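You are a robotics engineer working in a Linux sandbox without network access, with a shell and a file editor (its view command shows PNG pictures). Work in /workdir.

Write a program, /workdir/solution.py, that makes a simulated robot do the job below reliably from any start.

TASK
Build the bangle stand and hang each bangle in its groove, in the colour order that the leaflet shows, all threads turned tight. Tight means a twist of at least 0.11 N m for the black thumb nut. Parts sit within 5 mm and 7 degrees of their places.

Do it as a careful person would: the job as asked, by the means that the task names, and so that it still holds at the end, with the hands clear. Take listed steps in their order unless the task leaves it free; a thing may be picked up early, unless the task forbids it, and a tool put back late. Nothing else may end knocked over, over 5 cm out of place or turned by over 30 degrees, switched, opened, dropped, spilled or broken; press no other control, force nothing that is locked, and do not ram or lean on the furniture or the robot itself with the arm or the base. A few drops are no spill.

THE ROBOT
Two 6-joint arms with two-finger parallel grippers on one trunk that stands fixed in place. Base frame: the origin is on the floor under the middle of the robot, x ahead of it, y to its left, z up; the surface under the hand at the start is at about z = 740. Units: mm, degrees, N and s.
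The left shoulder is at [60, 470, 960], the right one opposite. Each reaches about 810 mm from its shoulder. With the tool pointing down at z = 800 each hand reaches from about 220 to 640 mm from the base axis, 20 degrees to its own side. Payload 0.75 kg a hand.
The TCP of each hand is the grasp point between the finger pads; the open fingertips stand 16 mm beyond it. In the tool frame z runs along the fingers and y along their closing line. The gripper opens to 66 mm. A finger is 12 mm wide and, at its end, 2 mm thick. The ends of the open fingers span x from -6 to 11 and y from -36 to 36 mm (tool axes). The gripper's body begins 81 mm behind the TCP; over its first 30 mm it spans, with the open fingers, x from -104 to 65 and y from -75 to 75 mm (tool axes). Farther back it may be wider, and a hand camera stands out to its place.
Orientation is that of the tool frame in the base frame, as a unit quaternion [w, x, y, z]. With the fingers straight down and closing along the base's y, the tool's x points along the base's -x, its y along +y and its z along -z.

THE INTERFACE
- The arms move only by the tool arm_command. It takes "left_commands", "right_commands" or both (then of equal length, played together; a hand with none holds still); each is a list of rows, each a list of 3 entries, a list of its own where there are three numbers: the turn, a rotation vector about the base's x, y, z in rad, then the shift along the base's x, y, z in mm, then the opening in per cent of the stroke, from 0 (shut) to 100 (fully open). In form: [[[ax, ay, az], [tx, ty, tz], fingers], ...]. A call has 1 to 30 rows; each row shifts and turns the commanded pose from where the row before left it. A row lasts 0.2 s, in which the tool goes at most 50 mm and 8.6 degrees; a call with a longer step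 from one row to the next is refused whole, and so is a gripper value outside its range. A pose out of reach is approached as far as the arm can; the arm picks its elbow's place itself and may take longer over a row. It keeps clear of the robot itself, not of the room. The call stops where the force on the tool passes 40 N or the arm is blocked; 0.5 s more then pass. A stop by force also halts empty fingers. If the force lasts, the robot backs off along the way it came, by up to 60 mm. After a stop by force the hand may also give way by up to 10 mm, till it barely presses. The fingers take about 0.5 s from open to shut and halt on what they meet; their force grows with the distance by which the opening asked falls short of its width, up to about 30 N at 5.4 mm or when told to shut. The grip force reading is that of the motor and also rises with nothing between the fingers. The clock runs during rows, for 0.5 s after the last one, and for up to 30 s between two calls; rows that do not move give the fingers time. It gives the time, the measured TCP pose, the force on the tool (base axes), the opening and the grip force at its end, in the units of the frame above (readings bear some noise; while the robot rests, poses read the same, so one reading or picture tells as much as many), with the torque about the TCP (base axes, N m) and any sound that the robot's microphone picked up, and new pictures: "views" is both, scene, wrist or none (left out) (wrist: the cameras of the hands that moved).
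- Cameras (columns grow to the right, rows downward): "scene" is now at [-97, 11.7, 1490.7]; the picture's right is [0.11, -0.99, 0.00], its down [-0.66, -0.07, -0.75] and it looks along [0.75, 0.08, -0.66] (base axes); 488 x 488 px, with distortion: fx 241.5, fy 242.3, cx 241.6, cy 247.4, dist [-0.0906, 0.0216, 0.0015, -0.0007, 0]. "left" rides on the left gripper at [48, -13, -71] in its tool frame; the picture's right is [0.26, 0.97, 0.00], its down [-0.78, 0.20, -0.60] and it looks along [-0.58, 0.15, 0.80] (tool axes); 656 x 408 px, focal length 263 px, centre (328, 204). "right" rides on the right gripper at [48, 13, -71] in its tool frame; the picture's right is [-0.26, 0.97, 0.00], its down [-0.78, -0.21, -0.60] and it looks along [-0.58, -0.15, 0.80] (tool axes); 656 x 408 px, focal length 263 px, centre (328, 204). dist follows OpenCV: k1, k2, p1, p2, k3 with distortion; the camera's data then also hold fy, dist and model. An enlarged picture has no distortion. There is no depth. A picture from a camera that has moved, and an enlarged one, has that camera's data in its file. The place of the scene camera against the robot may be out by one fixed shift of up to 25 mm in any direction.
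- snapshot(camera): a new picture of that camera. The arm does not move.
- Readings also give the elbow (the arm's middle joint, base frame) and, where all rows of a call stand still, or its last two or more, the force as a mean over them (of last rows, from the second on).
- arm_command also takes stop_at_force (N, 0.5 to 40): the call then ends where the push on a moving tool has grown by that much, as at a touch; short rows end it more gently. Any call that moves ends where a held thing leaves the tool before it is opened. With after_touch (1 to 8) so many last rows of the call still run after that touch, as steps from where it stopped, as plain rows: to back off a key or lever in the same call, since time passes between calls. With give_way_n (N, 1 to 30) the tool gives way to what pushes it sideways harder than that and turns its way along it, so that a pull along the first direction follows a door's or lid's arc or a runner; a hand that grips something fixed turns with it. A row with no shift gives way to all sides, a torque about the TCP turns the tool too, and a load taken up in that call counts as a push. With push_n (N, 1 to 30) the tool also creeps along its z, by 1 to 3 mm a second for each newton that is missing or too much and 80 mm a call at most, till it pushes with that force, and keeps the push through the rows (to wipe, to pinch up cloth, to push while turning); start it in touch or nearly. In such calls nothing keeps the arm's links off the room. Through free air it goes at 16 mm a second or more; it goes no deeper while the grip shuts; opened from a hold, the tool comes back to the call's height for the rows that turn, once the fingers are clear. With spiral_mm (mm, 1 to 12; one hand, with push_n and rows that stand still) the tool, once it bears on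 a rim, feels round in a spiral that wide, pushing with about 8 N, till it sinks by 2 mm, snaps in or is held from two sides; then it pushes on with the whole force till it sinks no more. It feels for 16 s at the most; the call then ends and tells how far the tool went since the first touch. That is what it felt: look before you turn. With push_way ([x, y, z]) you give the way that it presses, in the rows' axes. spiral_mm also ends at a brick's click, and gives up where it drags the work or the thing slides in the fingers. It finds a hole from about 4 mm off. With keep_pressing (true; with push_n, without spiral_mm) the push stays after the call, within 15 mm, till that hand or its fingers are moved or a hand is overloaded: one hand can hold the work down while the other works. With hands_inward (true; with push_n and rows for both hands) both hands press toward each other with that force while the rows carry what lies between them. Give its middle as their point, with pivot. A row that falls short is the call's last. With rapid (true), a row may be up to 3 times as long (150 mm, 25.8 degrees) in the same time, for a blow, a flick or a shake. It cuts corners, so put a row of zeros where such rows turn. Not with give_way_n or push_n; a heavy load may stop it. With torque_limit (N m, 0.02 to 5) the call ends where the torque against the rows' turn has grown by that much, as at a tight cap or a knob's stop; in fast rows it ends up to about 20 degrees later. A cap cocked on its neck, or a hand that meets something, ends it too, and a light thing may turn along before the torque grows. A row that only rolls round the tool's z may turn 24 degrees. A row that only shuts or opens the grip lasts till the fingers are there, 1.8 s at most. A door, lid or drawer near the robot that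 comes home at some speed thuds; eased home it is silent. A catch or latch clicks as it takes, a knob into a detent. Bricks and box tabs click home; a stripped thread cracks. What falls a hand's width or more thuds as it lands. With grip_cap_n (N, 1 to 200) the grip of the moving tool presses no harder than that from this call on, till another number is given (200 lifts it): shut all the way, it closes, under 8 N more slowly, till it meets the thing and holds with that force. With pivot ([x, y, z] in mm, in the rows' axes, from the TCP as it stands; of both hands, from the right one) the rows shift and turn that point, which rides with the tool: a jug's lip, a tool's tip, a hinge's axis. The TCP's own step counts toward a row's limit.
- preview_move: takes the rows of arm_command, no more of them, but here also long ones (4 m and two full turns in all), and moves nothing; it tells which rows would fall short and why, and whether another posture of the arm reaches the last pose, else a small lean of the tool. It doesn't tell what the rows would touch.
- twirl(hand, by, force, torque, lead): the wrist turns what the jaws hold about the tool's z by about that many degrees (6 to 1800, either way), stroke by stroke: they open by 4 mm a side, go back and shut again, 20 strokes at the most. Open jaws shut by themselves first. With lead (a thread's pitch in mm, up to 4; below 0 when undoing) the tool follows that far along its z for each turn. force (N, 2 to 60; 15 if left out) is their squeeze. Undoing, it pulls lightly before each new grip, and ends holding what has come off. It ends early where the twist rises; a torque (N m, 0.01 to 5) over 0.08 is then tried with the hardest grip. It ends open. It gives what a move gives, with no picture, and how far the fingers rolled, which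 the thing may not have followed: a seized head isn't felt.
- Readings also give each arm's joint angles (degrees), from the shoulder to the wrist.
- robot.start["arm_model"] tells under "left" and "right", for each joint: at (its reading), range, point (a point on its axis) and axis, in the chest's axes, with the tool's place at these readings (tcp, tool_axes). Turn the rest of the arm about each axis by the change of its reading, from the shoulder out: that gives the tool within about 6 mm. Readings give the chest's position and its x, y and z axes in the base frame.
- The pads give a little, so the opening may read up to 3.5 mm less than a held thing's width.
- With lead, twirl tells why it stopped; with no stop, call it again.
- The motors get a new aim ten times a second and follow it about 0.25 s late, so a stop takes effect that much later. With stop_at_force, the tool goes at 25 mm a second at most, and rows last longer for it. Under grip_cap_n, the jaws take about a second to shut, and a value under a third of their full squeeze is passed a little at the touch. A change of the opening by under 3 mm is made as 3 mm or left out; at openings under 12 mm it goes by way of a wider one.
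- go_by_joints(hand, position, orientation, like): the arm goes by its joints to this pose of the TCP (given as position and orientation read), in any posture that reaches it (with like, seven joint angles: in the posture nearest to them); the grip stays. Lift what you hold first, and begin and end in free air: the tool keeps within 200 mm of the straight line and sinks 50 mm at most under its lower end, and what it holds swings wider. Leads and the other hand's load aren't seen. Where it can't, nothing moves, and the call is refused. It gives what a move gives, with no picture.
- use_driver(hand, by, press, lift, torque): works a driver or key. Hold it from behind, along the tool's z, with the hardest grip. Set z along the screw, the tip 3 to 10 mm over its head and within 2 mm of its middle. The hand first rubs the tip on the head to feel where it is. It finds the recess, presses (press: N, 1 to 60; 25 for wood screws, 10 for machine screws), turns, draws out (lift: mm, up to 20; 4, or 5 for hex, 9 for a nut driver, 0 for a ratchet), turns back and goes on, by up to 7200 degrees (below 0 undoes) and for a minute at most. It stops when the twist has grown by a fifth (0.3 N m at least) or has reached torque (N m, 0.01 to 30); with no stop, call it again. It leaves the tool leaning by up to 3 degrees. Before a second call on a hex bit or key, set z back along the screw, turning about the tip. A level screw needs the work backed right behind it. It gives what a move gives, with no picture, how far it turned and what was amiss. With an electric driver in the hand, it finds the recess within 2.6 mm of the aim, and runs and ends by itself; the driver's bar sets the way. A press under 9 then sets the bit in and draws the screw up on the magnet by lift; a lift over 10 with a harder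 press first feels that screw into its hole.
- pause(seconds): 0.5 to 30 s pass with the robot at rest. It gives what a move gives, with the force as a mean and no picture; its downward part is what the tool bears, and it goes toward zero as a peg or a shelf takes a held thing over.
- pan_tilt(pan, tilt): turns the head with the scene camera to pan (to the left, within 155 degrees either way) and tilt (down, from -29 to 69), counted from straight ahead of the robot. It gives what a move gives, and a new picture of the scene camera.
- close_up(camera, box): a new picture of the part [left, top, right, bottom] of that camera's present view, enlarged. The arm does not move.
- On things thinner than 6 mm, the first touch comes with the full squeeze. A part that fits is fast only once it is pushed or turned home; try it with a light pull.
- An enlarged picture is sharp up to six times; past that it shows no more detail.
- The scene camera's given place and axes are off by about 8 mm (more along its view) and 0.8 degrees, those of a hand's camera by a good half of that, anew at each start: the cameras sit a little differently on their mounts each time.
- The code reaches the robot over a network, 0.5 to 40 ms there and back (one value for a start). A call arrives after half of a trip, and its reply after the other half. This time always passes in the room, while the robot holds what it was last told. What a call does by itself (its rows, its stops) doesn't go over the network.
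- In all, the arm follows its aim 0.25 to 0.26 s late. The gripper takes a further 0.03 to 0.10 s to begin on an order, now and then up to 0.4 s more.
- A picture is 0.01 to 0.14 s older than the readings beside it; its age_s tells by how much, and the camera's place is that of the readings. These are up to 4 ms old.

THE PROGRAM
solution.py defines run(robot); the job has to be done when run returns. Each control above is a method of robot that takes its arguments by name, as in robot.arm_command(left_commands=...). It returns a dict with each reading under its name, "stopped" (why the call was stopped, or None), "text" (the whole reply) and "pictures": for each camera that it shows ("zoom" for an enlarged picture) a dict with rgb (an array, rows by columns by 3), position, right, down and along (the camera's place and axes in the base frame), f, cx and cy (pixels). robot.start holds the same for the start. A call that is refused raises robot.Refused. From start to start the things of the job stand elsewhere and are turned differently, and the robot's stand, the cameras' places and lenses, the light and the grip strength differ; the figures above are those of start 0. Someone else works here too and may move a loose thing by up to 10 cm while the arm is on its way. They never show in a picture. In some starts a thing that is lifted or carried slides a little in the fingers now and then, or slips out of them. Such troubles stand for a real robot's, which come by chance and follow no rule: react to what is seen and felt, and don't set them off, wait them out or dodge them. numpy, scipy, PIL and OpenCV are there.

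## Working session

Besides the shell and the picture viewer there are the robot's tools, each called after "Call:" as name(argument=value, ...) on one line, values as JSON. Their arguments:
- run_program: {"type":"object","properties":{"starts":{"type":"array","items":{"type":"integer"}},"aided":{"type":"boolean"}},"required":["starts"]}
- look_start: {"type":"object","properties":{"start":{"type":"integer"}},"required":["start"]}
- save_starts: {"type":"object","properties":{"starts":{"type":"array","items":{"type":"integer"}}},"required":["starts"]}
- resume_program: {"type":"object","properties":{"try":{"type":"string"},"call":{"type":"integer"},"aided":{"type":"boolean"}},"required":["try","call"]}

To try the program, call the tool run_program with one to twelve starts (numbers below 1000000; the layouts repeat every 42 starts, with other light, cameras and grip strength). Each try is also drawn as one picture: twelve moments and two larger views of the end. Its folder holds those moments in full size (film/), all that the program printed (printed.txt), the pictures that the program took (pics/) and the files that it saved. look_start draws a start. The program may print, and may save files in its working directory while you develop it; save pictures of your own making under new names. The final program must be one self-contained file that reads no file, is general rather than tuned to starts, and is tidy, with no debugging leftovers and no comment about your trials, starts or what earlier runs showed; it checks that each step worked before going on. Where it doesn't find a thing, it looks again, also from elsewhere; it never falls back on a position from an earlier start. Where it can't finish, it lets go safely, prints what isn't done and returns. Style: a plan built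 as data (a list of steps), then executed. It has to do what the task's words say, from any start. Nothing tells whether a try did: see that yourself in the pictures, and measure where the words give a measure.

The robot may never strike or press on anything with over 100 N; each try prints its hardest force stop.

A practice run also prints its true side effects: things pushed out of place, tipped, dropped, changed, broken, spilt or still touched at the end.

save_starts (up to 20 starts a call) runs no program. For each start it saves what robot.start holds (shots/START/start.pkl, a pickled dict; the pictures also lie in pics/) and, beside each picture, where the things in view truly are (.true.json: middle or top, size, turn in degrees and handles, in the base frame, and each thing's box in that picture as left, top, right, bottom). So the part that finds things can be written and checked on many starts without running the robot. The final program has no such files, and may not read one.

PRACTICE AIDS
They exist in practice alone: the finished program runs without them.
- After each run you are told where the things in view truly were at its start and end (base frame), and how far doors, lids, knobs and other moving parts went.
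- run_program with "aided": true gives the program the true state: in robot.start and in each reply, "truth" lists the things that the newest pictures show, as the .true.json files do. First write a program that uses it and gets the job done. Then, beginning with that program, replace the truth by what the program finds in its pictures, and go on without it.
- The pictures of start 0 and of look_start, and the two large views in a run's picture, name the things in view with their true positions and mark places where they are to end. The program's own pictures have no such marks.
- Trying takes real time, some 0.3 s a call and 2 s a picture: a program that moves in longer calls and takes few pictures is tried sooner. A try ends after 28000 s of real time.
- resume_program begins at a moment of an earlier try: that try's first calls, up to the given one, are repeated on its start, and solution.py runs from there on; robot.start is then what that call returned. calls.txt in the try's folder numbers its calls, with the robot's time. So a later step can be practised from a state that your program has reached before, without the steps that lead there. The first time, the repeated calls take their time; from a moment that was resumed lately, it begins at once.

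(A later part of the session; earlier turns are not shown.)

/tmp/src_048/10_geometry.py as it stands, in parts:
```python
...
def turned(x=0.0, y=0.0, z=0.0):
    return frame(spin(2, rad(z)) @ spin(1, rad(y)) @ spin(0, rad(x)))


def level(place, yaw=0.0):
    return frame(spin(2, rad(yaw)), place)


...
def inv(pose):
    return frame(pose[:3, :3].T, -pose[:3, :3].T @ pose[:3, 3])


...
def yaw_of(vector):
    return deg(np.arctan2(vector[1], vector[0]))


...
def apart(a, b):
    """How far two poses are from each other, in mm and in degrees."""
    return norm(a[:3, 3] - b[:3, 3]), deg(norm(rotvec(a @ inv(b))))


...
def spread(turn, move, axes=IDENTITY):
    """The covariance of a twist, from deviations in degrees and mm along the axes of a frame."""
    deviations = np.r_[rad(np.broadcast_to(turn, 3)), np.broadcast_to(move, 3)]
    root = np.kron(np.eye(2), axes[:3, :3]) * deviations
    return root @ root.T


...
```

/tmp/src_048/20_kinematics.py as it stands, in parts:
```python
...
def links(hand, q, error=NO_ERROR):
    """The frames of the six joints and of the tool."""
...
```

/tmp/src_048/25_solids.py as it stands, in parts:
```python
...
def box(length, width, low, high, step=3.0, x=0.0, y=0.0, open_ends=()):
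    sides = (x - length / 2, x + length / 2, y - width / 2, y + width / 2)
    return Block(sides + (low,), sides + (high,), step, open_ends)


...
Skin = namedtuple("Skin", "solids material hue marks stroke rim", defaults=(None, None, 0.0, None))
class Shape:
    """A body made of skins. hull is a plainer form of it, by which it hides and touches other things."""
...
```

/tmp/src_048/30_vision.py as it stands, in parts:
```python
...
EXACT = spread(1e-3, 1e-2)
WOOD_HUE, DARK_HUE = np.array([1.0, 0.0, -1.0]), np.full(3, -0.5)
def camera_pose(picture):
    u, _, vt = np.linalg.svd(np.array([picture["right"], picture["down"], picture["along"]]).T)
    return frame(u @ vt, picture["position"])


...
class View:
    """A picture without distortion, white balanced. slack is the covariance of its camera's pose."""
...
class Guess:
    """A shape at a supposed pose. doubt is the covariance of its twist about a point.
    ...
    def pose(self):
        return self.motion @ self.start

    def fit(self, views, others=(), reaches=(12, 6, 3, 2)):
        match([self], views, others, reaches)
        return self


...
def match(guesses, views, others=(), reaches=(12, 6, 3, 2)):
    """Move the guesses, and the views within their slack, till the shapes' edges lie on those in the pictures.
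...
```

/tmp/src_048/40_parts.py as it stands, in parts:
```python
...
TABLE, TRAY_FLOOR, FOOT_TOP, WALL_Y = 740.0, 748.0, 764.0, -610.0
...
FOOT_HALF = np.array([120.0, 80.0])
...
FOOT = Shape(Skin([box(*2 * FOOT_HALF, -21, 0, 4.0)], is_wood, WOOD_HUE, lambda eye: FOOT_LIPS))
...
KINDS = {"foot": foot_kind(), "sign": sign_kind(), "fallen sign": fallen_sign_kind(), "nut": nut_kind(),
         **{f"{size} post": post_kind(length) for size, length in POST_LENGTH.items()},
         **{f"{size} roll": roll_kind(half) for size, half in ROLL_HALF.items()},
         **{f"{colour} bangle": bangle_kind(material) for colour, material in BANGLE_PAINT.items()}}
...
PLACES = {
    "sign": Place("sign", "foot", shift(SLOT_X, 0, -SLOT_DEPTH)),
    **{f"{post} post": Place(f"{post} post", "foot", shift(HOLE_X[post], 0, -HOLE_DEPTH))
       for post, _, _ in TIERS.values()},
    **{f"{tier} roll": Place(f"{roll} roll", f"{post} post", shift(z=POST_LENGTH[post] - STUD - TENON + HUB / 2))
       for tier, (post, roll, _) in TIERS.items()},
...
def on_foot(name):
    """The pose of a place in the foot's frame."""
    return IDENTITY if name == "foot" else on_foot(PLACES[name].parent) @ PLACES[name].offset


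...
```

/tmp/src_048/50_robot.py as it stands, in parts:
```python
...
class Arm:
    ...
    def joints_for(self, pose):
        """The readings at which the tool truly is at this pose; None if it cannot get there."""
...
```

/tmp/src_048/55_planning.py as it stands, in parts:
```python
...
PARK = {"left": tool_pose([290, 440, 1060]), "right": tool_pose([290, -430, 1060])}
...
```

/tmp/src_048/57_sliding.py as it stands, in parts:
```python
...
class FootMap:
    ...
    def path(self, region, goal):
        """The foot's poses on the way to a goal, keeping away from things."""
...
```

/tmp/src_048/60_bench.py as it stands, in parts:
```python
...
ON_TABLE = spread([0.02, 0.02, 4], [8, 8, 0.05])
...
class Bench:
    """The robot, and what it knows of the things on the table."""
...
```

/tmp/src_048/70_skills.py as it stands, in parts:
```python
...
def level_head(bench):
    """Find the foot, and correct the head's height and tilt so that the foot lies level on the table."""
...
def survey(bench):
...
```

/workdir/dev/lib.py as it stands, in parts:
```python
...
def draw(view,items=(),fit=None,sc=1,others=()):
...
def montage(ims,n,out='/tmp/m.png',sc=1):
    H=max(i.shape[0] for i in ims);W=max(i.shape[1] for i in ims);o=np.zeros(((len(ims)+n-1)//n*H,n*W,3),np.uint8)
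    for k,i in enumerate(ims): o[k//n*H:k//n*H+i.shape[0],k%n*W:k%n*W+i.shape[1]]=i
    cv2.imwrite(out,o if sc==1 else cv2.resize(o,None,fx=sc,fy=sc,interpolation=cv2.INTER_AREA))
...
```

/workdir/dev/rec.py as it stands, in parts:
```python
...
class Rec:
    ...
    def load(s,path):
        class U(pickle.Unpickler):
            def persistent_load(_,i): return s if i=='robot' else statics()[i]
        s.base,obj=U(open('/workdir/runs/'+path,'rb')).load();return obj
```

View /workdir/runs/048_start434/film.png

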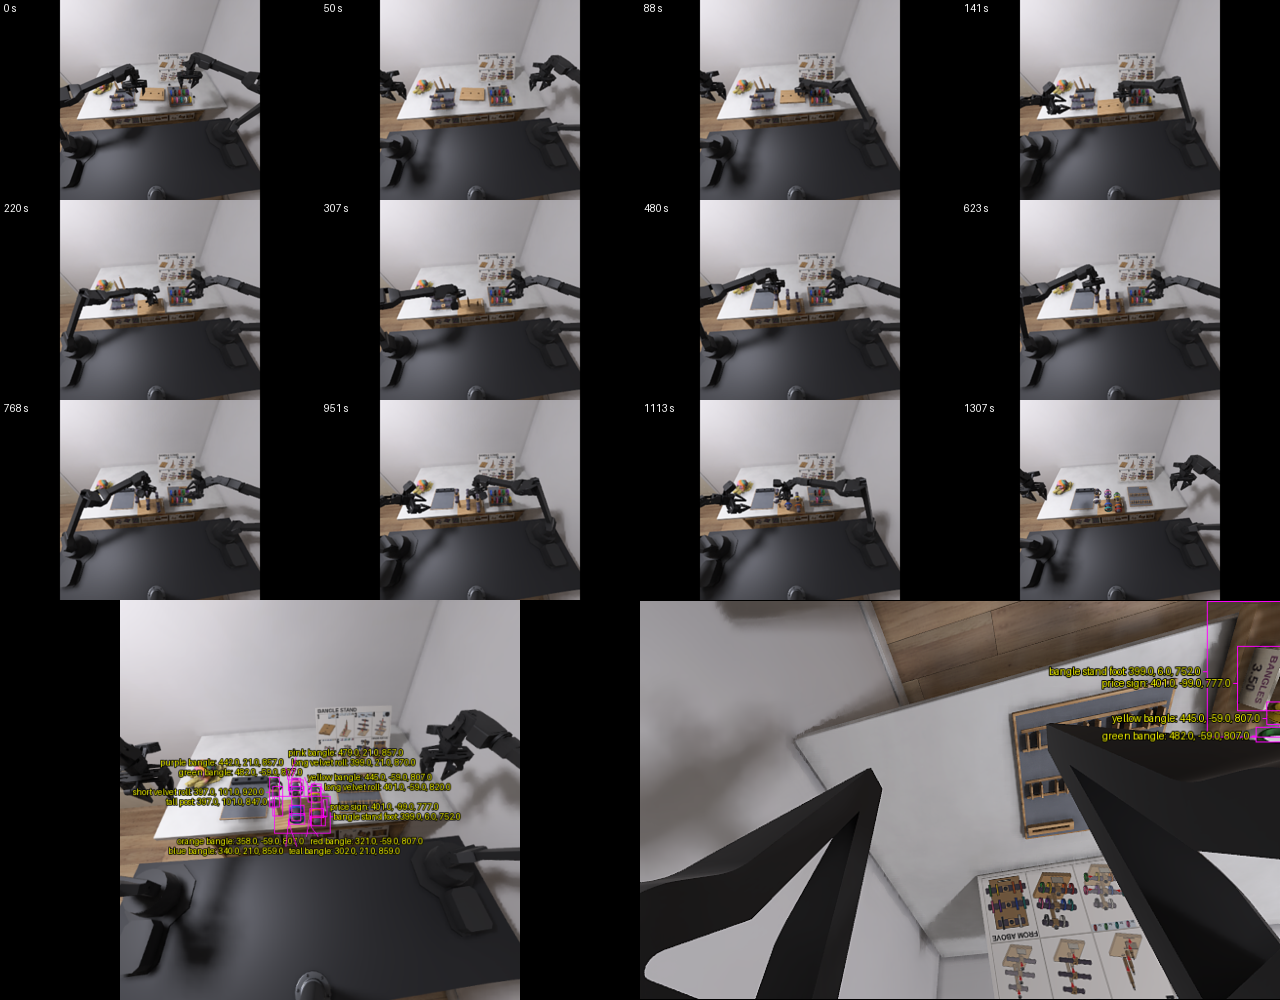

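```bash
cd /workdir; ls runs/048_start434/pics | grep png | sort -n | tail -44 | tr '\n' ' '; tail -50 runs/048_start434/calls.txt | awk '{printf "%s:%s ",$1,substr($4,1,4)}'; cat /tmp/mont.py; cat src/30_vision.py
```

```text
1182_zoom.png 1183_zoom.png 1184_zoom.png 1188_zoom.png 1189_zoom.png 1190_zoom.png 1198_zoom.png 1199_zoom.png 1200_zoom.png 1202_zoom.png 1203_zoom.png 1204_zoom.png 1205_zoom.png 1206_zoom.png 1207_zoom.png 1208_zoom.png 1209_zoom.png 1210_zoom.png 1211_zoom.png 1212_zoom.png 1213_zoom.png 1214_zoom.png 1215_zoom.png 1216_zoom.png 1217_zoom.png 1218_zoom.png 1219_zoom.png 1220_zoom.png 1221_zoom.png 1222_zoom.png 1223_zoom.png 1224_zoom.png 1225_zoom.png 1226_zoom.png 1227_zoom.png 1228_zoom.png 1229_zoom.png 1230_zoom.png 1231_zoom.png 1232_zoom.png 1233_zoom.png 1234_zoom.png 1235_zoom.png 1236_zoom.png 1127:clos 1128:clos 1129:arm_ 1130:arm_ 1131:arm_ 1132:arm_ 1133:arm_ 1134:arm_ 1135:arm_ 1136:clos 1137:clos 1138:clos 1139:arm_ 1140:clos 1141:clos 1142:clos 1143:clos 1144:clos 1145:clos 1146:clos 1147:clos 1148:clos 1149:clos 1150:clos 1151:clos 1152:clos 1153:clos 1154:clos 1155:clos 1156:clos 1157:clos 1158:clos 1159:clos 1160:clos 1161:clos 1162:clos 1163:clos 1164:clos 1165:clos 1166:clos 1167:clos 1168:clos 1169:clos 1170:clos 1171:clos 1172:clos 1173:clos 1174:clos 1175:arm_ 1176:arm_ import sys,cv2,numpy as np
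out=sys.argv[1]; n=int(sys.argv[2]); sc=float(sys.argv[3]); fs=sys.argv[4:]
ims=[cv2.imread(f) for f in fs]
ims=[cv2.resize(i,None,fx=sc,fy=sc,interpolation=cv2.INTER_CUBIC if sc>1 else cv2.INTER_AREA) for i in ims]
H=max(i.shape[0] for i in ims);W=max(i.shape[1] for i in ims)
R=(len(ims)+n-1)//n
o=np.zeros((R*H,n*W,3),np.uint8)
for k,i in enumerate(ims):
    cv2.putText(i,fs[k].split('/')[-1][:-4],(3,14),0,0.45,(0,255,255),1)
    o[k//n*H:k//n*H+i.shape[0],k%n*W:k%n*W+i.shape[1]]=i
cv2.imwrite(out,o)


# ------------------------------------------------------------------ vision

EXACT = spread(1e-3, 1e-2)
WOOD_HUE, DARK_HUE = np.array([1.0, 0.0, -1.0]), np.full(3, -0.5)


def camera_pose(picture):
    u, _, vt = np.linalg.svd(np.array([picture["right"], picture["down"], picture["along"]]).T)
    return frame(u @ vt, picture["position"])


def white_point(rgb):
    pixels = rgb[::4, ::4].reshape(-1, 3).astype(float)
    light = pixels.mean(1)
    plain = (light > 90) & (pixels.max(1) < 250) & (np.ptp(pixels, axis=1) < 0.25 * light)
    return np.median(pixels[plain] / light[plain, None], axis=0) if plain.sum() > 100 else np.ones(3)


def sample(image, pixels):
    grid = pixels.reshape(pixels.shape[0], -1, 2).astype(np.float32)
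    out = cv2.remap(image, grid[..., 0], grid[..., 1], cv2.INTER_LINEAR, borderMode=cv2.BORDER_REPLICATE)
    return out.reshape(pixels.shape[:-1] + image.shape[2:])


def plane_points(pose, half, step):
    """A grid on the x-y plane of a frame, with its rows along y."""
    x, y = np.meshgrid(*(np.arange(-int(h / step), int(h / step) + 1) * step for h in np.broadcast_to(half, 2)))
    return put(pose, np.stack([x, y, 0 * x], -1))


class View:
    """A picture without distortion, white balanced. slack is the covariance of its camera's pose."""

    def __init__(self, picture, pose, white):
        self.pose, self.f, self.slack = pose, picture["f"], EXACT
        self.centre = np.array([picture["cx"], picture["cy"]]) - 0.5
        self.image = cv2.GaussianBlur((picture["rgb"] / white).astype(np.float32), (0, 0), 0.7)
        self.size = np.array(self.image.shape[1::-1])
        self.blind, self.cleaned = np.zeros(self.image.shape[:2], np.uint8), {0: self.image}

    @property
    def eye(self):
        return self.pose[:3, 3]

    def without_print(self, radius):
        """The picture with thin dark strokes wiped out."""
        if radius not in self.cleaned:
            self.cleaned[radius] = cv2.morphologyEx(self.image, cv2.MORPH_CLOSE, np.ones((2 * radius + 1,) * 2))
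        return self.cleaned[radius]

    def depth(self, points):
        return (np.asarray(points) - self.eye) @ self.pose[:3, 2]

    def project(self, points):
        local = put(inv(self.pose), points)
        return self.centre + self.f * local[..., :2] / np.maximum(local[..., 2:], 1e-3)

    def rays(self, pixels):
        flat = (np.asarray(pixels, float) - self.centre) / self.f
        return np.concatenate([flat, np.ones(flat.shape[:-1] + (1,))], -1) @ self.pose[:3, :3].T

    def onto(self, points, height):
        """Where the lines of sight through these points cross a level plane."""
        rays = points - self.eye
        return self.eye + rays * (height - self.eye[2]) / np.minimum(rays[..., 2:], -1)

    def shows(self, pixels, margin=3):
        inside = ((pixels >= margin) & (pixels <= self.size - 1 - margin)).all(-1)
        index = np.clip(np.round(pixels), 0, self.size - 1).astype(int)
        return inside & (self.blind[index[..., 1], index[..., 0]] == 0)

    def cover(self, shape, pose, grow):
        """Mark as blind what a shape hides."""
        ray = put(pose, shape.middle) - self.eye
        span = np.arcsin(min(1.0, shape.radius / norm(ray))) + np.arctan(norm(self.size) / 2 / self.f)
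        if angle_between(ray, self.rays(self.size / 2)) > deg(span) + 5:
            return
        columns, rows = np.meshgrid(np.arange(1.5, self.size[0], 4), np.arange(1.5, self.size[1], 4))
        ends = put(inv(pose), self.eye + 3000 * self.rays(np.stack([columns, rows], -1)))
        hidden = shape.hides(ends, put(inv(pose), self.eye), grow).astype(np.uint8)
        self.blind |= cv2.resize(hidden, tuple(self.size), interpolation=cv2.INTER_NEAREST)

    def plan(self, pose, half, step):
        """The picture as it falls on the x-y plane of a frame, and where it is valid."""
        pixels = self.project(plane_points(pose, half, step))
        return sample(self.image, pixels), self.shows(pixels)

    def overlaps(self, shape, pose, other, place):
        """Whether two shapes may overlap in this view."""
        rays = [put(pose, shape.middle) - self.eye, put(place, other.middle) - self.eye]
        spans = [np.arcsin(min(1.0, body.radius / norm(ray))) for body, ray in zip((shape, other), rays)]
        return angle_between(*rays) < deg(sum(spans))


def edge_peaks(view, skin, points, along, outward, kind, reach):
    """For each model edge point, the picture edge found along its normal within reach pixels."""
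    pixel = view.project(points)
    tangent = unit(view.project(points + 0.1 * along) - pixel)
    normal = tangent[:, ::-1] * [-1, 1]
    normal *= np.where(((view.project(points + 0.1 * outward) - pixel) * normal).sum(1) < 0, -1, 1)[:, None]
    step = 0.5 if reach <= 6 else 1.0
    offsets = np.arange(-reach - 4, reach + 4.01, step)
    grid = (pixel[:, None, None] + offsets[None, :, None, None] * normal[:, None, None]
            + np.array([-1.5, 0, 1.5])[None, None, :, None] * tangent[:, None, None])
    colour = sample(view.without_print(round(skin.stroke * view.f / view.depth(points[0]) / 2)), grid).mean(2)

    def beside(values, pixels):
        return np.roll(values, -int(pixels / step), axis=1)

    drop = beside(colour, -1) - beside(colour, 1)
    inner, outer, matter = beside(colour, -3), beside(colour, 3), (skin.rim or skin.material)(colour)
    own, other = beside(matter, -3), beside(matter, 3)
    if skin.hue is None:
        outline, differs = 0.5 * norm(drop, axis=-1), ~other | (norm(outer - inner, axis=-1) > 30)
    else:
        outline, differs = drop @ skin.hue, outer @ skin.hue < inner @ skin.hue - 0.4 * np.abs(inner @ skin.hue)
    kind = kind[:, None]
    strength = np.choose(kind, [outline, 0.5 * np.abs(drop.mean(-1)), 0.5 * drop.mean(-1)])
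    creased = (own | other) & (np.abs(offsets) < 3) if skin.hue is None else own & other
    fits = np.choose(kind, [own & differs, creased, own & (outer.mean(-1) < 0.75 * inner.mean(-1))])
    peak = (strength >= beside(strength, step)) & (strength > beside(strength, -step)) & (strength > 3)
    score = np.where(peak & fits & (np.abs(offsets) <= reach),
                     np.minimum(strength, 25) * np.exp(-0.5 * (offsets / reach) ** 2), 0)
    row, best = np.arange(len(points)), score.argmax(1)
    before, here, after = (strength[row, best + i] for i in (-1, 0, 1))
    fine = np.clip(0.5 * (before - after) / np.minimum(before - 2 * here + after, -1e-6), -1, 1)
    found = pixel + (offsets[best] + step * fine)[:, None] * normal
    return found, normal, (score[row, best] > 0) & view.shows(found)


def visible_edges(shape, skin, pose, view, others, margin):
    rows = shape.edges(skin, put(inv(pose), view.eye))
    points = put(pose, rows[:, :3])
    end_on = np.abs((unit(points - view.eye) @ pose[:3, :3] * rows[:, 3:6]).sum(1)) > 0.97
    keep = (view.depth(points) > 20) & view.shows(view.project(points), -margin) & ~end_on
    rows, points = rows[keep], points[keep]
    keep, sight = np.ones(len(rows), bool), unit(points - view.eye)
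    for other, place in others:
        if view.overlaps(shape, pose, other, place):
            back = inv(place)
            keep &= ~other.hides(put(back, points - 2 * sight), put(back, view.eye), 0.7)
            if other.skins and other.skins[0].material is skin.material:
                for solid in other.skins[0].solids:
                    before = solid.hides(put(back, points), put(back, points + 600 * sight))
                    rows[before & (rows[:, 9] == OUTLINE), 9] = CREASE
    return rows[keep]


class Guess:
    """A shape at a supposed pose. doubt is the covariance of its twist about a point.

    After a match, share tells how much of its visible outline was found, and count at how many edge points.
    """

    def __init__(self, shape, pose, doubt, about=None, nudge=IDENTITY):
        self.shape, self.start, self.doubt, self.motion = shape, pose, doubt, nudge
        self.about = pose[:3, 3] if about is None else about
        self.share, self.count, self.info = 0.0, 0, None

    @property
    def pose(self):
        return self.motion @ self.start

    def fit(self, views, others=(), reaches=(12, 6, 3, 2)):
        match([self], views, others, reaches)
        return self


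def best_fit(guesses, enough):
    """The first guess that has this share of its outline, else the best of all; the first one wins a near tie."""
    tried = []
    for guess in guesses:
        if guess.share >= enough:
            return guess
        tried.append(guess)
    return max(tried, key=lambda guess: guess.share ** 2 * guess.count * (1.1 if guess is tried[0] else 1))


def traces(guesses, view, drift, others, reach):
    """The picture edges near those of the guessed shapes; reach is in units of at least a pixel and half a mm."""
    for number, guess in enumerate(guesses):
        pose = drift @ guess.pose
        grain = np.clip(view.f / max(view.depth(put(pose, guess.shape.middle)), 50) / 2, 1, 3)
        pixels = max(3, round(reach * grain))
        around = [(shape, drift @ place)
                  for shape, place in list(others) + [(g.shape, g.pose) for g in guesses if g is not guess]]
        for skin in guess.shape.skins:
            rows = visible_edges(guess.shape, skin, pose, view, around, pixels - 6)
            if len(rows):
                turn, kind = pose[:3, :3].T, rows[:, 9].astype(int)
                found, normal, good = edge_peaks(view, skin, put(pose, rows[:, :3]), rows[:, 3:6] @ turn,
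                                                 rows[:, 6:9] @ turn, kind, pixels)
                totals = (kind == OUTLINE).sum(), len(kind)
                yield number, rows[good, :3], kind[good], found[good], normal[good] / grain, totals


def match(guesses, views, others=(), reaches=(12, 6, 3, 2)):
    """Move the guesses, and the views within their slack, till the shapes' edges lie on those in the pictures.

    others are (shape, pose) pairs that may be in the way. Returns, for each view, the motion that takes true
    places to where that view shows them.
    """
    drifts = [Guess(None, IDENTITY, view.slack, guesses[0].about) for view in views]
    unknowns = guesses + drifts
    prior = block_diag(*[np.linalg.inv(unknown.doubt) for unknown in unknowns])
    for reach in reaches:
        seen = [(index, view, trace) for index, (view, drift) in enumerate(zip(views, drifts), len(guesses))
                for trace in traces(guesses, view, drift.motion, others, reach)]
        for step in range(5):
            scale, tally = max(0.5, 0.5 * reach * 0.6 ** step), np.zeros((len(guesses), 4), int)
            centres = [put(unknown.motion, unknown.about) for unknown in unknowns]
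            info = np.zeros_like(prior)
            push = -prior @ np.concatenate([twist(unknown.motion, unknown.about) for unknown in unknowns])
            for index, view, (number, points, kind, found, normal, totals) in seen:
                points = put(unknowns[index].motion @ guesses[number].pose, points)
                local = put(inv(view.pose), points)
                miss = ((found - view.project(points)) * normal).sum(1)
                slope = np.c_[normal, -(normal * local[:, :2]).sum(1) / local[:, 2]] * view.f / local[:, 2:]
                slope = slope @ view.pose[:3, :3].T
                slope = np.hstack([np.c_[np.cross(points - centres[i], slope), slope] for i in (number, index)])
                weight = np.where(kind == LIP, 0.3, 1) / (1 + (miss / scale) ** 2) ** 2 / max(1, scale) ** 2
                used = np.r_[6 * number:6 * number + 6, 6 * index:6 * index + 6]
                info[np.ix_(used, used)] += slope.T @ (slope * weight[:, None])
                push[used] += slope.T @ (weight * miss)
                close = np.abs(miss) < 1.5
                tally[number] += close.sum(), (close & (kind == OUTLINE)).sum(), *totals
            changes = np.linalg.solve(info + prior, push).reshape(-1, 6)
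            for unknown, centre, change in zip(unknowns, centres, changes):
                unknown.motion = frame(None, change[3:]) @ turn_about(centre, change[:3]) @ unknown.motion
    for number, (guess, (count, hits, outlines, edges)) in enumerate(zip(guesses, tally)):
        guess.count, guess.share = count, max(hits / max(outlines, 12), count / max(edges, 12))
        guess.info = info[6 * number:6 * number + 6, 6 * number:6 * number + 6]
    return [drift.motion for drift in drifts]


def slide_onto(shape, pose, view, reach):
    """The pose swung about the camera so that the shape covers most of its material, within reach pixels."""
    shrink, skin = max(1.0, reach / 20), shape.skins[0]
    size = (view.size / shrink).astype(int)
    mask = mask_of(skin.solids, pose, lambda points: view.project(points) / shrink, size)
    template = 2.0 * mask - cv2.dilate(mask, np.ones((11, 11), np.uint8))
    score = np.where(skin.material(view.image), 1.0, np.where(view.image.mean(-1) > 60, -1.0, 0)) * (view.blind == 0)
    pad = int(reach / shrink)
    score = np.pad(cv2.resize(score, tuple(size), interpolation=cv2.INTER_AREA), pad)
    fits = cv2.matchTemplate(score.astype(np.float32), template.astype(np.float32), cv2.TM_CCORR)
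    fits *= 1 - 0.03 * (np.mgrid[-1:1:fits.shape[0] * 1j, -1:1:fits.shape[1] * 1j] ** 2).sum(0)
    moved = (np.array(cv2.minMaxLoc(fits)[3]) - pad) * shrink
    middle = np.argwhere(mask).mean(0)[::-1] * shrink if mask.any() else view.centre
    return turn_about(view.eye, np.cross(unit(view.rays(middle)), unit(view.rays(middle + moved)))) @ pose


def evidence(view, skin, others, distance):
    """A map of a skin's material: 1 where it shows, 0 where it does not, between where known things may hide it."""
    shown, hidden = skin.material(view.image) & (view.blind == 0), view.blind > 0
    grey, size = view.image.mean(-1), int(min(36 * view.f / distance, 250))
    if skin.material is is_black:     # it has to stand out from the shadows
        shown &= grey < 0.48 * cv2.blur(cv2.morphologyEx(grey, cv2.MORPH_CLOSE, np.ones((size, size))), (size, size))
    if skin.material is is_white:     # on a white table, only its lit half stands out
        shown &= grey > 1.08 * cv2.morphologyEx(grey, cv2.MORPH_OPEN, np.ones((size // 2, size // 2)))
    for shape, pose in others:
        if shape.skins and view.depth(put(pose, shape.corners)).min() > 20:
            hidden |= mask_of(shape.solids, pose, view.project, view.size) > 0
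            for theirs in shape.skins:
                if theirs.material is skin.material:
                    shown &= cv2.dilate(mask_of(theirs.solids, pose, view.project, view.size), np.ones((5, 5))) == 0
    return np.where(shown, 1.8 if skin.material is is_white else 1.0, 0.4 * hidden).astype(np.float32)


def templates(shape, pose, view, centre, step):
    """For each skin, its picture on the level plane through centre, less a band around the whole shape."""
    half = int(np.abs(view.onto(put(pose, shape.corners), centre[2]) - centre).max().clip(0, 300) / step) + 7
    masks = [mask_of(skin.solids, pose, lambda points: (view.onto(points, centre[2]) - centre)[:, :2] / step + half,
                     [2 * half + 1] * 2) for skin in shape.skins]
    whole = np.bitwise_or.reduce(masks)
    band = cv2.dilate(whole, cv2.getStructuringElement(cv2.MORPH_ELLIPSE, (9, 9))) - whole
    insides = [mask * (np.sum(masks, axis=0) == 1) for mask in masks]
    areas = np.array([max(inside.sum(), 1) for inside in insides], float)
    return [(np.sqrt(area) / np.sqrt(areas).sum() * (inside / area - band / max(band.sum(), 1))).astype(np.float32)
            for inside, area in zip(insides, areas)]


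def likeness(view, shape, poses, others=()):
    """For each pose, how much more of the shape's materials shows inside its outline than around it."""
    maps, scores = [evidence(view, skin, others, view.depth(poses[0][:3, 3])) for skin in shape.skins], []
    for pose in poses:
        centre = put(pose, shape.middle)
        patterns = templates(shape, pose, view, centre, 1.0)
        pixels = view.project(plane_points(level(centre), len(patterns[0]) // 2, 1.0))
        scores.append(sum((sample(image, pixels) * pattern).sum() for image, pattern in zip(maps, patterns)))
    return np.array(scores)


def darkness(view, shape, pose, shifts):
    """For each shift of a shape, how much darker the picture is in its hole than around it; None if it shows none."""
    marks = shape.skins[0].marks
    lips = put(pose, marks(put(inv(pose), view.eye))[:, :3]) if marks else []
    if not len(lips):
        return None
    rings = (shifts[:, None] + lips.mean(0) + size * (lips - lips.mean(0)) for size in (0.5, 1.8))
    inside, around = (sample(view.image, view.project(ring)).mean(-1) for ring in rings)
    return 1 - np.minimum(np.median(inside, axis=1) / np.maximum(np.percentile(around, 20, axis=1), 1), 1)


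def hollowness(view, shape, pose):
    """Above zero if the picture is dark where the shape has a hole, and below if it is not."""
    dark = darkness(view, shape, pose, np.zeros((1, 3)))
    return 0.0 if dark is None else dark[0] - 0.2


def onto_hole(view, shape, pose, reach):
    """The pose shifted on the level, within reach, so that the shape's hole lies on the darkest spot."""
    shifts = plane_points(IDENTITY, reach, 1.0).reshape(-1, 3)
    dark = darkness(view, shape, pose, shifts)
    return pose if dark is None else shift(*shifts[dark.argmax()]) @ pose


def search(view, shape, rests, centre, reach, others=(), count=3):
    """Where a shape may lie on the level through centre and within reach of it: its poses, likest first.

    A rest is a way to lie, as a pose over the support and the turns about the vertical that are worth trying.
    """
    maps = [evidence(view, skin, others, norm(centre - view.eye)) for skin in shape.skins]
    step, peaks = float(np.clip(shape.radius / 20, 1, 2.5)), []
    for rest, yaws in rests:
        middle = put(rest, shape.middle)
        tiles = int(reach * np.ptp(put(rest, shape.corners)[:, 2]) / (9 * norm(centre - view.eye))) + 1
        half = reach / tiles
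        border = int(1.5 * shape.radius / step) + 8
        for x, y in product(np.linspace(half - reach, reach - half, tiles), repeat=2):
            spot = centre + [x, y, middle[2]]
            points = plane_points(level(spot), half + border * step, step)
            pixels, inner = view.project(points), np.s_[border:-border, border:-border]
            plans = [np.where(view.shows(pixels, 0), sample(image, pixels), np.float32(0.4)) for image in maps]
            if max(plan.max() for plan in plans) < 0.9:
                continue
            poses = [level(spot, yaw) @ shift(*-middle) @ rest for yaw in yaws]
            scores = np.array([sum(cv2.filter2D(plan, -1, pattern)[inner] for plan, pattern
                                   in zip(plans, templates(shape, pose, view, spot, step))) for pose in poses])
            best = scores.max(0)
            for row, column in np.argwhere((best > 0.2) & (best == cv2.dilate(best, np.ones((15, 15))))):
                pose = shift(*points[inner][row, column] - spot) @ poses[scores[:, row, column].argmax()]
                peaks.append((float(best[row, column]), pose))
    return [pose for _, pose in sorted(peaks, key=first, reverse=True)[:count]]


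def find_rectangle(view, material, half, inner, outer, around, reach, step, yaws):
    """How well and where a level rectangle fits near a pose; its material reaches inner mm in from its sides."""
    size = int((norm(half) + outer) / step) + 1
    points = plane_points(around, np.add(reach, size * step), step)
    pixels, best = view.project(points), (-np.inf, None)
    shown = (material(sample(view.image, pixels)) & view.shows(pixels)).astype(np.float32)
    for yaw in yaws:
        beyond = (np.abs(plane_points(turned(z=-yaw), size * step + 0.1, step)[..., :2]) - half).max(-1)
        inside = (beyond < 0) & (beyond >= -inner)
        band = (beyond < outer) & (beyond >= -inner - outer) & ~inside
        template = (inside / inside.sum() - band / band.sum()).astype(np.float32)
        _, score, _, (column, row) = cv2.minMaxLoc(cv2.matchTemplate(shown, template, cv2.TM_CCORR))
        best = max(best, (score, level(points[row + size, column + size], yaw_of(around[:3, 0]) + yaw)), key=first)
    return best


def find_line(view, around, half, yaws, response):
    """The frame, turned about a pose, along whose y axis a response of the picture is strongest."""
    best = (-np.inf, None)
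    for yaw in yaws:
        pose = around @ turned(z=yaw)
        colour, valid = view.plan(pose, half, 2.0)
        strength = np.median(response(colour.mean(-1)) * valid, axis=0)[5:-5]
        best = max(best, (strength.max(), pose @ shift(x=2.0 * strength.argmax() + 10 - half[0])), key=first)
    return best[1]
```

```bash
cd /workdir/runs/048_start434/pics; python /tmp/mont.py /tmp/m.png 6 0.45 $(for i in $(seq 1202 1236); do echo ${i}_zoom.png; done)
```

```text
(no output)
```

View /tmp/m.png

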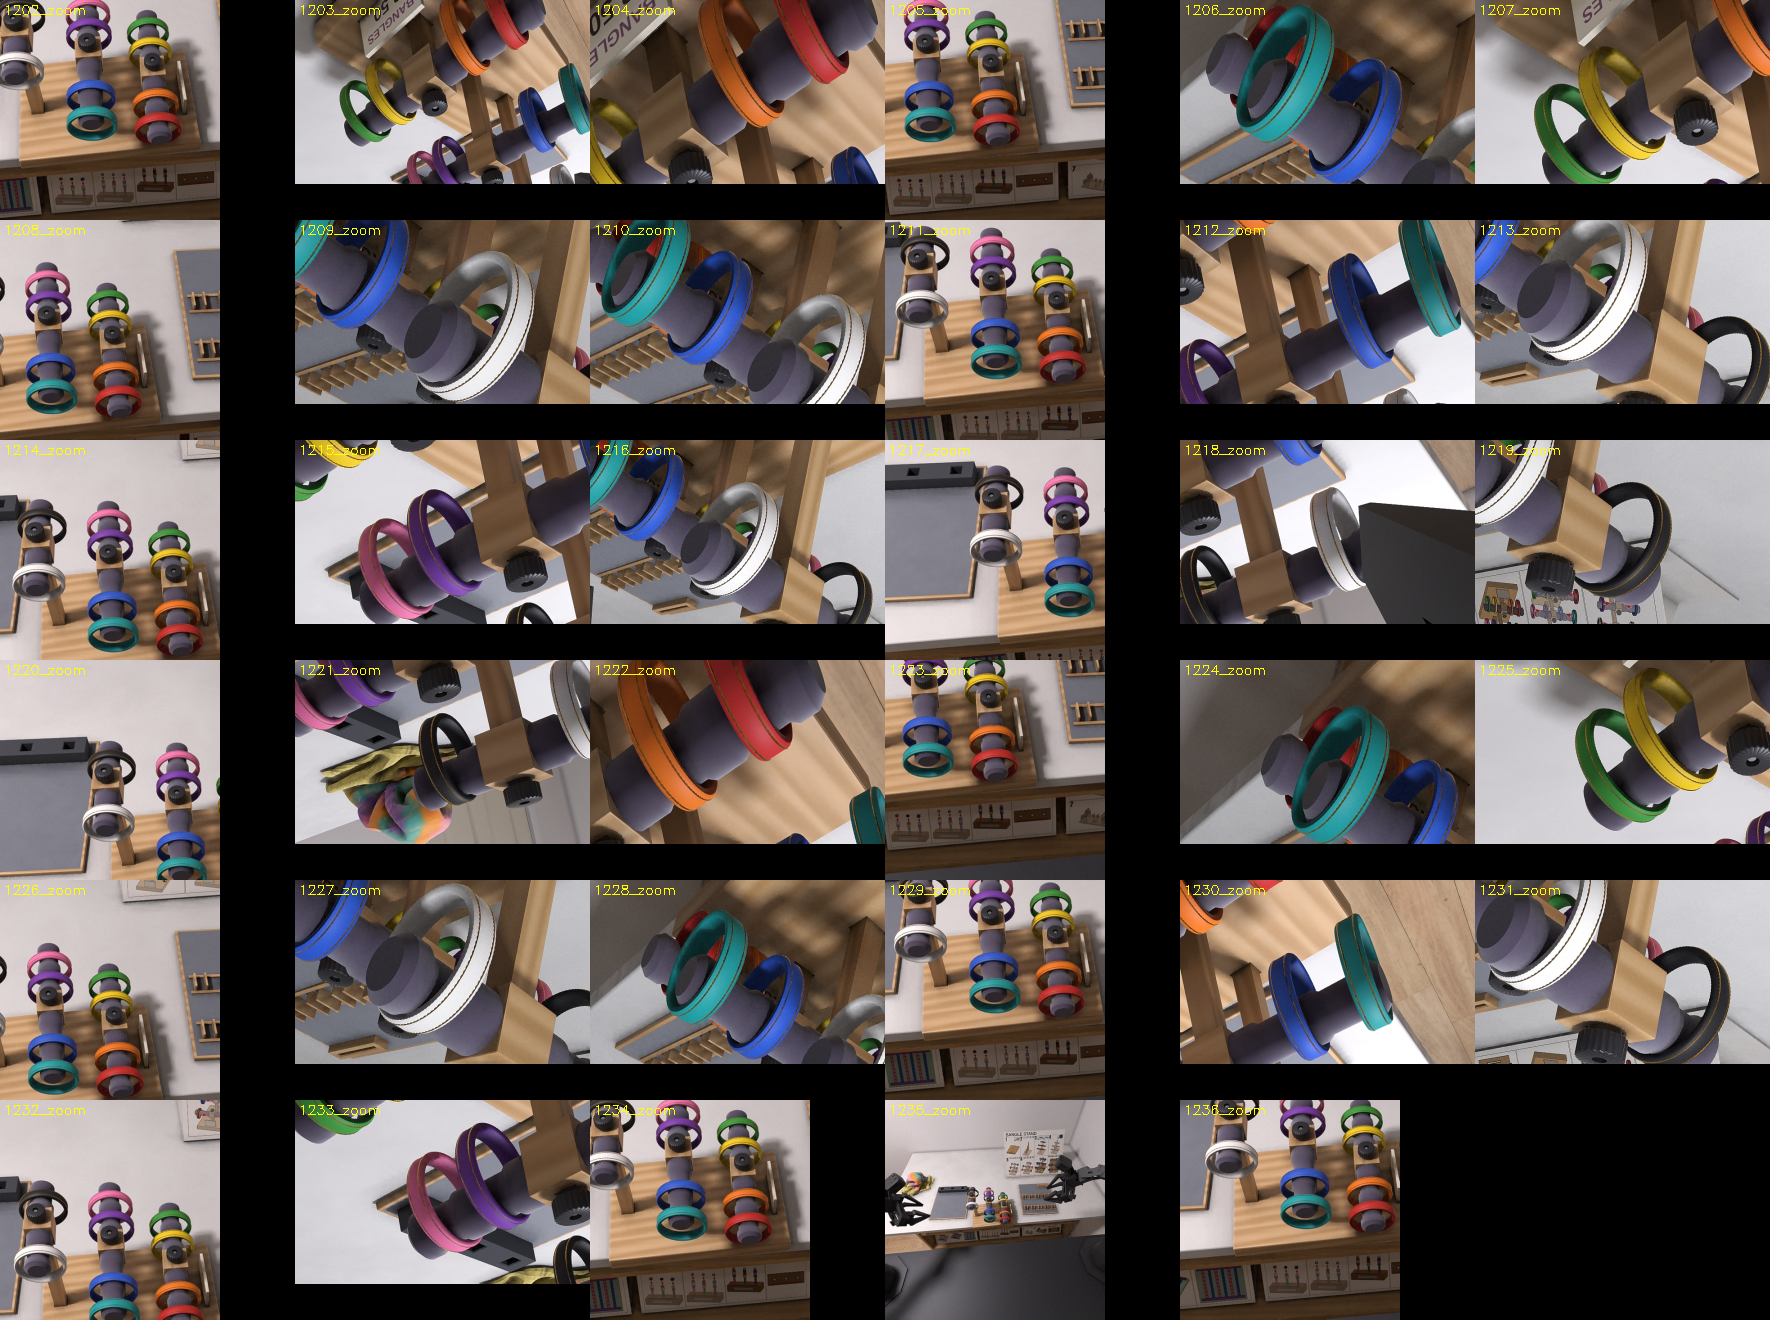

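Call:
save_starts(starts=[434,451])

```text
shots/434: start.pkl, pics/000_scene.true.json, pics/000_right.true.json, pics/000_left.true.json
shots/451: start.pkl, pics/000_scene.true.json, pics/000_right.true.json, pics/000_left.true.json
```

```bash
cd /workdir; cat > dev/off.py <<'EOF'
"dev: looks at the pictures of a try that kept no log"
from lib import *
import pickle,json
class Fake:
    def __init__(s,d,start):
        s.d='/workdir/runs/'+d+'/pics/';s.start=pickle.load(open(f'/workdir/shots/{start}/start.pkl','rb'))
        s.nums=sorted(int(os.path.basename(f).split('_')[0]) for f in glob.glob(s.d+'*_zoom.png'));s.i=0
    def pic(s,n):
        f=glob.glob(s.d+'%03d_*.png'%n)[0];p=json.load(open(f[:-4]+'.json'));p['rgb']=cv2.imread(f)[...,::-1];return p
    def close_up(s,camera,box):
        s.i+=1;return {'pictures':{'zoom':s.pic(s.nums[s.i-1])}}
def bench_of(d,start):
    f=Fake(d,start);b=Bench(f)
    for a in b.arms: a.q=a.joints_for(PARK[a.hand]);a.reading=links(a.hand,a.q)[-1]
    level_head(b);survey(b);return f,b
EOF
cat > dev/t1.py <<'EOF'
from off import *
f,b=bench_of('048_start434',434)
print(f.i,b.foot.pose[:3,3],[(p.name,None if p.pose is None else p.pose[:3,3].round()) for p in b.parts if p.name=='nut'])
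last=None
for n in f.nums[-420:]:
    p=f.pic(n) if 0 else json.load(open(f.d+'%03d_zoom.json'%n))
    if p['position'][2]<1300 and p['position']!=last: print(n,np.round(p['position']).astype(int).tolist(),end='; ');last=p['position']
pickle.dump((b.head.pose,b.foot.pose),open('/tmp/h434.pkl','wb'))
EOF
time /tmp/py t1.py | cut -c1-7000
```

```text
20 [553.51  -3.52 764.  ] [('nut', array([ 482., -421.,  748.])), ('nut', array([ 682., -201.,  748.])), ('nut', array([ 610., -231.,  758.]))]
130 [197, 323, 1048]; 133 [616, -308, 916]; 148 [355, -83, 898]; 151 [196, 323, 1048]; 154 [354, -85, 882]; 156 [196, 323, 1048]; 169 [354, -85, 882]; 171 [195, 323, 1048]; 181 [355, -87, 881]; 183 [195, 323, 1048]; 198 [354, -87, 882]; 200 [195, 323, 1048]; 208 [355, -85, 871]; 210 [195, 323, 1048]; 214 [354, -86, 915]; 216 [195, 323, 1048]; 219 [246, -305, 1051]; 221 [517, 197, 865]; 235 [392, 33, 860]; 237 [246, -306, 1051]; 242 [390, 27, 846]; 244 [246, -306, 1051]; 259 [388, 28, 849]; 261 [246, -306, 1051]; 274 [390, 27, 850]; 276 [246, -306, 1051]; 290 [389, 28, 828]; 292 [246, -306, 1051]; 295 [385, 54, 862]; 297 [246, -306, 1051]; 300 [524, 330, 914]; 314 [387, 110, 913]; 316 [246, -307, 1051]; 321 [388, 108, 902]; 323 [246, -307, 1051]; 337 [389, 106, 881]; 339 [246, -307, 1051]; 342 [389, 133, 917]; 344 [246, -307, 1051]; 346 [614, 285, 1026]; 357 [405, 120, 1023]; 359 [246, -307, 1051]; 362 [403, 117, 1008]; 364 [246, -307, 1051]; 378 [403, 118, 988]; 380 [246, -307, 1051]; 383 [380, 119, 1024]; 385 [246, -307, 1051]; 389 [427, 296, 897]; 404 [393, -40, 978]; 406 [246, -307, 1051]; 410 [389, -40, 958]; 412 [246, -307, 1051]; 422 [389, -41, 944]; 424 [246, -307, 1051]; 438 [388, -42, 912]; 440 [246, -307, 1051]; 443 [358, -43, 941]; 445 [246, -307, 1051]; 449 [512, 294, 898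]; 462 [408, 39, 1028]; 464 [246, -307, 1051]; 467 [404, 37, 1011]; 469 [246, -307, 1051]; 475 [404, 37, 997]; 477 [246, -307, 1051]; 491 [403, 37, 965]; 493 [246, -307, 1051]; 496 [379, 37, 998]; 498 [246, -307, 1051]; 500 [542, 408, 886]; 513 [346, 89, 1060]; 515 [246, -307, 1051]; 520 [345, 90, 1042]; 522 [246, -307, 1051]; 534 [345, 91, 1027]; 536 [246, -307, 1051]; 550 [343, 91, 994]; 552 [246, -307, 1051]; 555 [336, 92, 1036]; 557 [246, -307, 1051]; 560 [196, 320, 1052]; 562 [610, -356, 834]; 574 [336, 36, 1009]; 576 [196, 321, 1050]; 581 [337, 36, 994]; 583 [196, 321, 1050]; 596 [337, 37, 985]; 598 [196, 321, 1050]; 601 [324, 12, 1018]; 603 [196, 321, 1050]; 606 [244, -305, 1050]; 609 [425, 65, 1057]; 611 [244, -305, 1050]; 625 [425, 62, 1032]; 627 [244, -307, 1049]; 640 [425, 62, 1028]; 642 [244, -307, 1049]; 656 [425, 62, 1035]; 658 [244, -307, 1049]; 663 [198, 320, 1059]; 665 [490, -427, 879]; 676 [415, 20, 1021]; 678 [198, 321, 1058]; 683 [413, 21, 1006]; 685 [198, 321, 1058]; 698 [413, 22, 994]; 700 [198, 321, 1058]; 703 [400, 15, 1035]; 705 [198, 321, 1058]; 709 [243, -305, 1052]; 712 [424, -16, 1012]; 714 [243, -305, 1052]; 730 [425, -19, 982]; 732 [242, -306, 1051]; 747 [423, -19, 980]; 749 [242, -307, 1052]; 768 [425, -20, 993]; 770 [242, -307, 1052]; 776 [197, 319, 1053]; 778 [575, -238, 831]; 789 [399, -144, 918]; 791 [197, 320, 1051]; 793 [399, -143, 904]; 795 [197, 320, 1051]; 808 [399, -145, 895]; 810 [197, 320, 1051]; 813 [401, -172, 929]; 815 [197, 321, 1051]; 819 [448, -55, 956]; 821 [197, 321, 1051]; 834 [445, -52, 935]; 836 [197, 321, 1051]; 852 [445, -53, 930]; 854 [197, 321, 1051]; 867 [447, -51, 940]; 870 [197, 321, 1051]; 874 [390, -177, 931]; 886 [260, -153, 887]; 888 [197, 321, 1051]; 893 [337, -154, 887]; 895 [197, 321, 1051]; 902 [338, -175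, 920]; 904 [197, 321, 1051]; 906 [382, -350, 929]; 915 [512, -160, 879]; 917 [197, 321, 1051]; 921 [428, -160, 876]; 923 [197, 321, 1051]; 930 [423, -190, 905]; 932 [197, 321, 1051]; 934 [460, -186, 922]; 944 [260, -74, 941]; 946 [197, 321, 1051]; 949 [242, -68, 940]; 951 [197, 321, 1051]; 954 [321, -71, 940]; 956 [197, 321, 1051]; 963 [326, -92, 969]; 965 [197, 321, 1051]; 967 [474, -352, 930]; 977 [531, -39, 958]; 979 [197, 321, 1051]; 984 [452, -39, 960]; 986 [197, 321, 1051]; 995 [452, -77, 982]; 997 [197, 321, 1051]; 999 [387, -308, 930]; 1011 [296, -6, 975]; 1013 [197, 321, 1051]; 1016 [340, -3, 975]; 1018 [197, 321, 1051]; 1028 [339, -31, 992]; 1030 [197, 321, 1051]; 1032 [480, -228, 930]; 1044 [494, 31, 1002]; 1046 [197, 321, 1051]; 1051 [448, 25, 1004]; 1053 [197, 321, 1051]; 1061 [443, -12, 1015]; 1063 [197, 321, 1051]; 1065 [479, -266, 926]; 1078 [259, -155, 890]; 1080 [197, 321, 1051]; 1084 [302, -155, 889]; 1086 [197, 321, 1051]; 1092 [305, -175, 918]; 1094 [197, 321, 1051]; 1096 [475, -312, 929]; 1111 [511, -161, 873]; 1113 [197, 321, 1051]; 1117 [468, -162, 872]; 1119 [197, 321, 1051]; 1127 [467, -189, 901]; 1129 [197, 321, 1051]; 1131 [387, -262, 930]; 1143 [256, -76, 938]; 1145 [197, 321, 1051]; 1149 [240, -71, 937]; 1151 [197, 321, 1051]; 1154 [280, -72, 936]; 1156 [197, 321, 1051]; 1163 [278, -94, 968]; 1165 [197, 321, 1051]; 1167 [387, -225, 927]; 1182 [532, -38, 963]; 1184 [197, 321, 1051]; 1188 [489, -40, 960]; 1190 [197, 321, 1051]; 1198 [486, -75, 978]; 1200 [197, 321, 1051]; 1203 [247, -306, 1050]; 1206 [197, 321, 1051]; 1207 [247, -306, 1050]; 1209 [197, 321, 1051]; 1212 [247, -306, 1050]; 1213 [197, 321, 1051]; 1215 [247, -306, 1050]; 1216 [197, 321, 1051]; 1218 [247, -306, 1050]; 1219 [197, 321, 1051]; 1221 [247, -306, 1050]; 1222 [247, -306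, 1050]; 1224 [197, 321, 1051]; 1225 [247, -306, 1050]; 1227 [197, 321, 1051]; 1230 [247, -306, 1050]; 1231 [197, 321, 1051]; 1233 [247, -306, 1049]; 
real	0m19.370s
user	0m18.582s
sys	0m0.314s
```

```bash
cd /workdir; cat > dev/t2.py <<'EOF'
from off import *
f=Fake('048_start434',434);b=Bench(f);b.head.pose,_=pickle.load(open('/tmp/h434.pkl','rb'))
def V(n,cam,pose=None):
    p=f.pic(n);return View(p,camera_pose(p) if pose is None else pose,cam.white)
hv=V(1202,b.head,b.head.pose)
foot=Guess(FOOT,level([399,19,FOOT_TOP],91),ON_TABLE).fit([hv],(),(24,12,6,3,2));print(foot.pose[:3,3],yaw_of(foot.pose[:3,0]),foot.share)
F=foot.pose;T={n:(KINDS[p.part].shape,F@on_foot(n)) for n,p in PLACES.items() if p.part!='nut' and 'bangle' not in n}
T['foot']=(FOOT,F)
stand=Shape(Skin([box(*2*FOOT_HALF,-21,0,4.0)],is_wood,WOOD_HUE))
def calib(v,names):
    "camera pose from the wooden parts"
    best=None
    for x,y in product((-50,-25,0,25,50),repeat=2):
        v2=View.__new__(View);v2.__dict__=dict(v.__dict__);v2.pose=v.pose@turned(x=x/10,y=y/10);v2.slack=spread(4,10)
        G=[Guess(*T[n],EXACT) for n in names];d=match(G,[v2],[T[n] for n in T if n not in names],(24,12,6,3,2))[0]
        c=sum(g.count for g in G)
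        if best is None or c>best[0]: best=c,inv(d)@v2.pose,[round(g.share,2) for g in G]
    print(best[0],best[2],apart(best[1],v.pose));v.pose=best[1];return v
names=['foot','middle roll','low roll','top roll','middling post']
L,Rr=b.arms
vs={n:calib(V(n,c),names) for n,c in ((944,Rr),(946,L),(1210,L),(1212,Rr))}
vs[945]=V(945,b.head,b.head.pose);vs[1211]=V(1211,b.head,b.head.pose)
pickle.dump((F,{n:v.pose for n,v in vs.items()}),open('/tmp/c434.pkl','wb'))
montage([draw(vs[n],list(T.values()),others=list(T.values())) for n in (944,945,946,1210,1211,1212)],3)
EOF
time /tmp/py t2.py
```

```text
[398.76  19.27 763.99] 91.22326216825137 0.5333333333333333
228 [np.float64(0.6), np.float64(0.78), np.float64(0.0), np.float64(0.0), np.float64(0.72)] (np.float64(11.023245153894202), np.float64(1.323102871563912))
77 [np.float64(0.28), np.float64(0.44), np.float64(0.13), np.float64(0.17), np.float64(0.81)] (np.float64(3.7519386819981735), np.float64(1.091267411527289))
109 [np.float64(0.0), np.float64(0.06), np.float64(0.07), np.float64(0.66), np.float64(0.7)] (np.float64(22.608712824254432), np.float64(4.985542220405869))
229 [np.float64(0.63), np.float64(0.65), np.float64(0.39), np.float64(0.0), np.float64(0.78)] (np.float64(9.501221212120981), np.float64(2.0556487031147084))
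real	0m20.466s
user	0m20.296s
sys	0m0.075s
```

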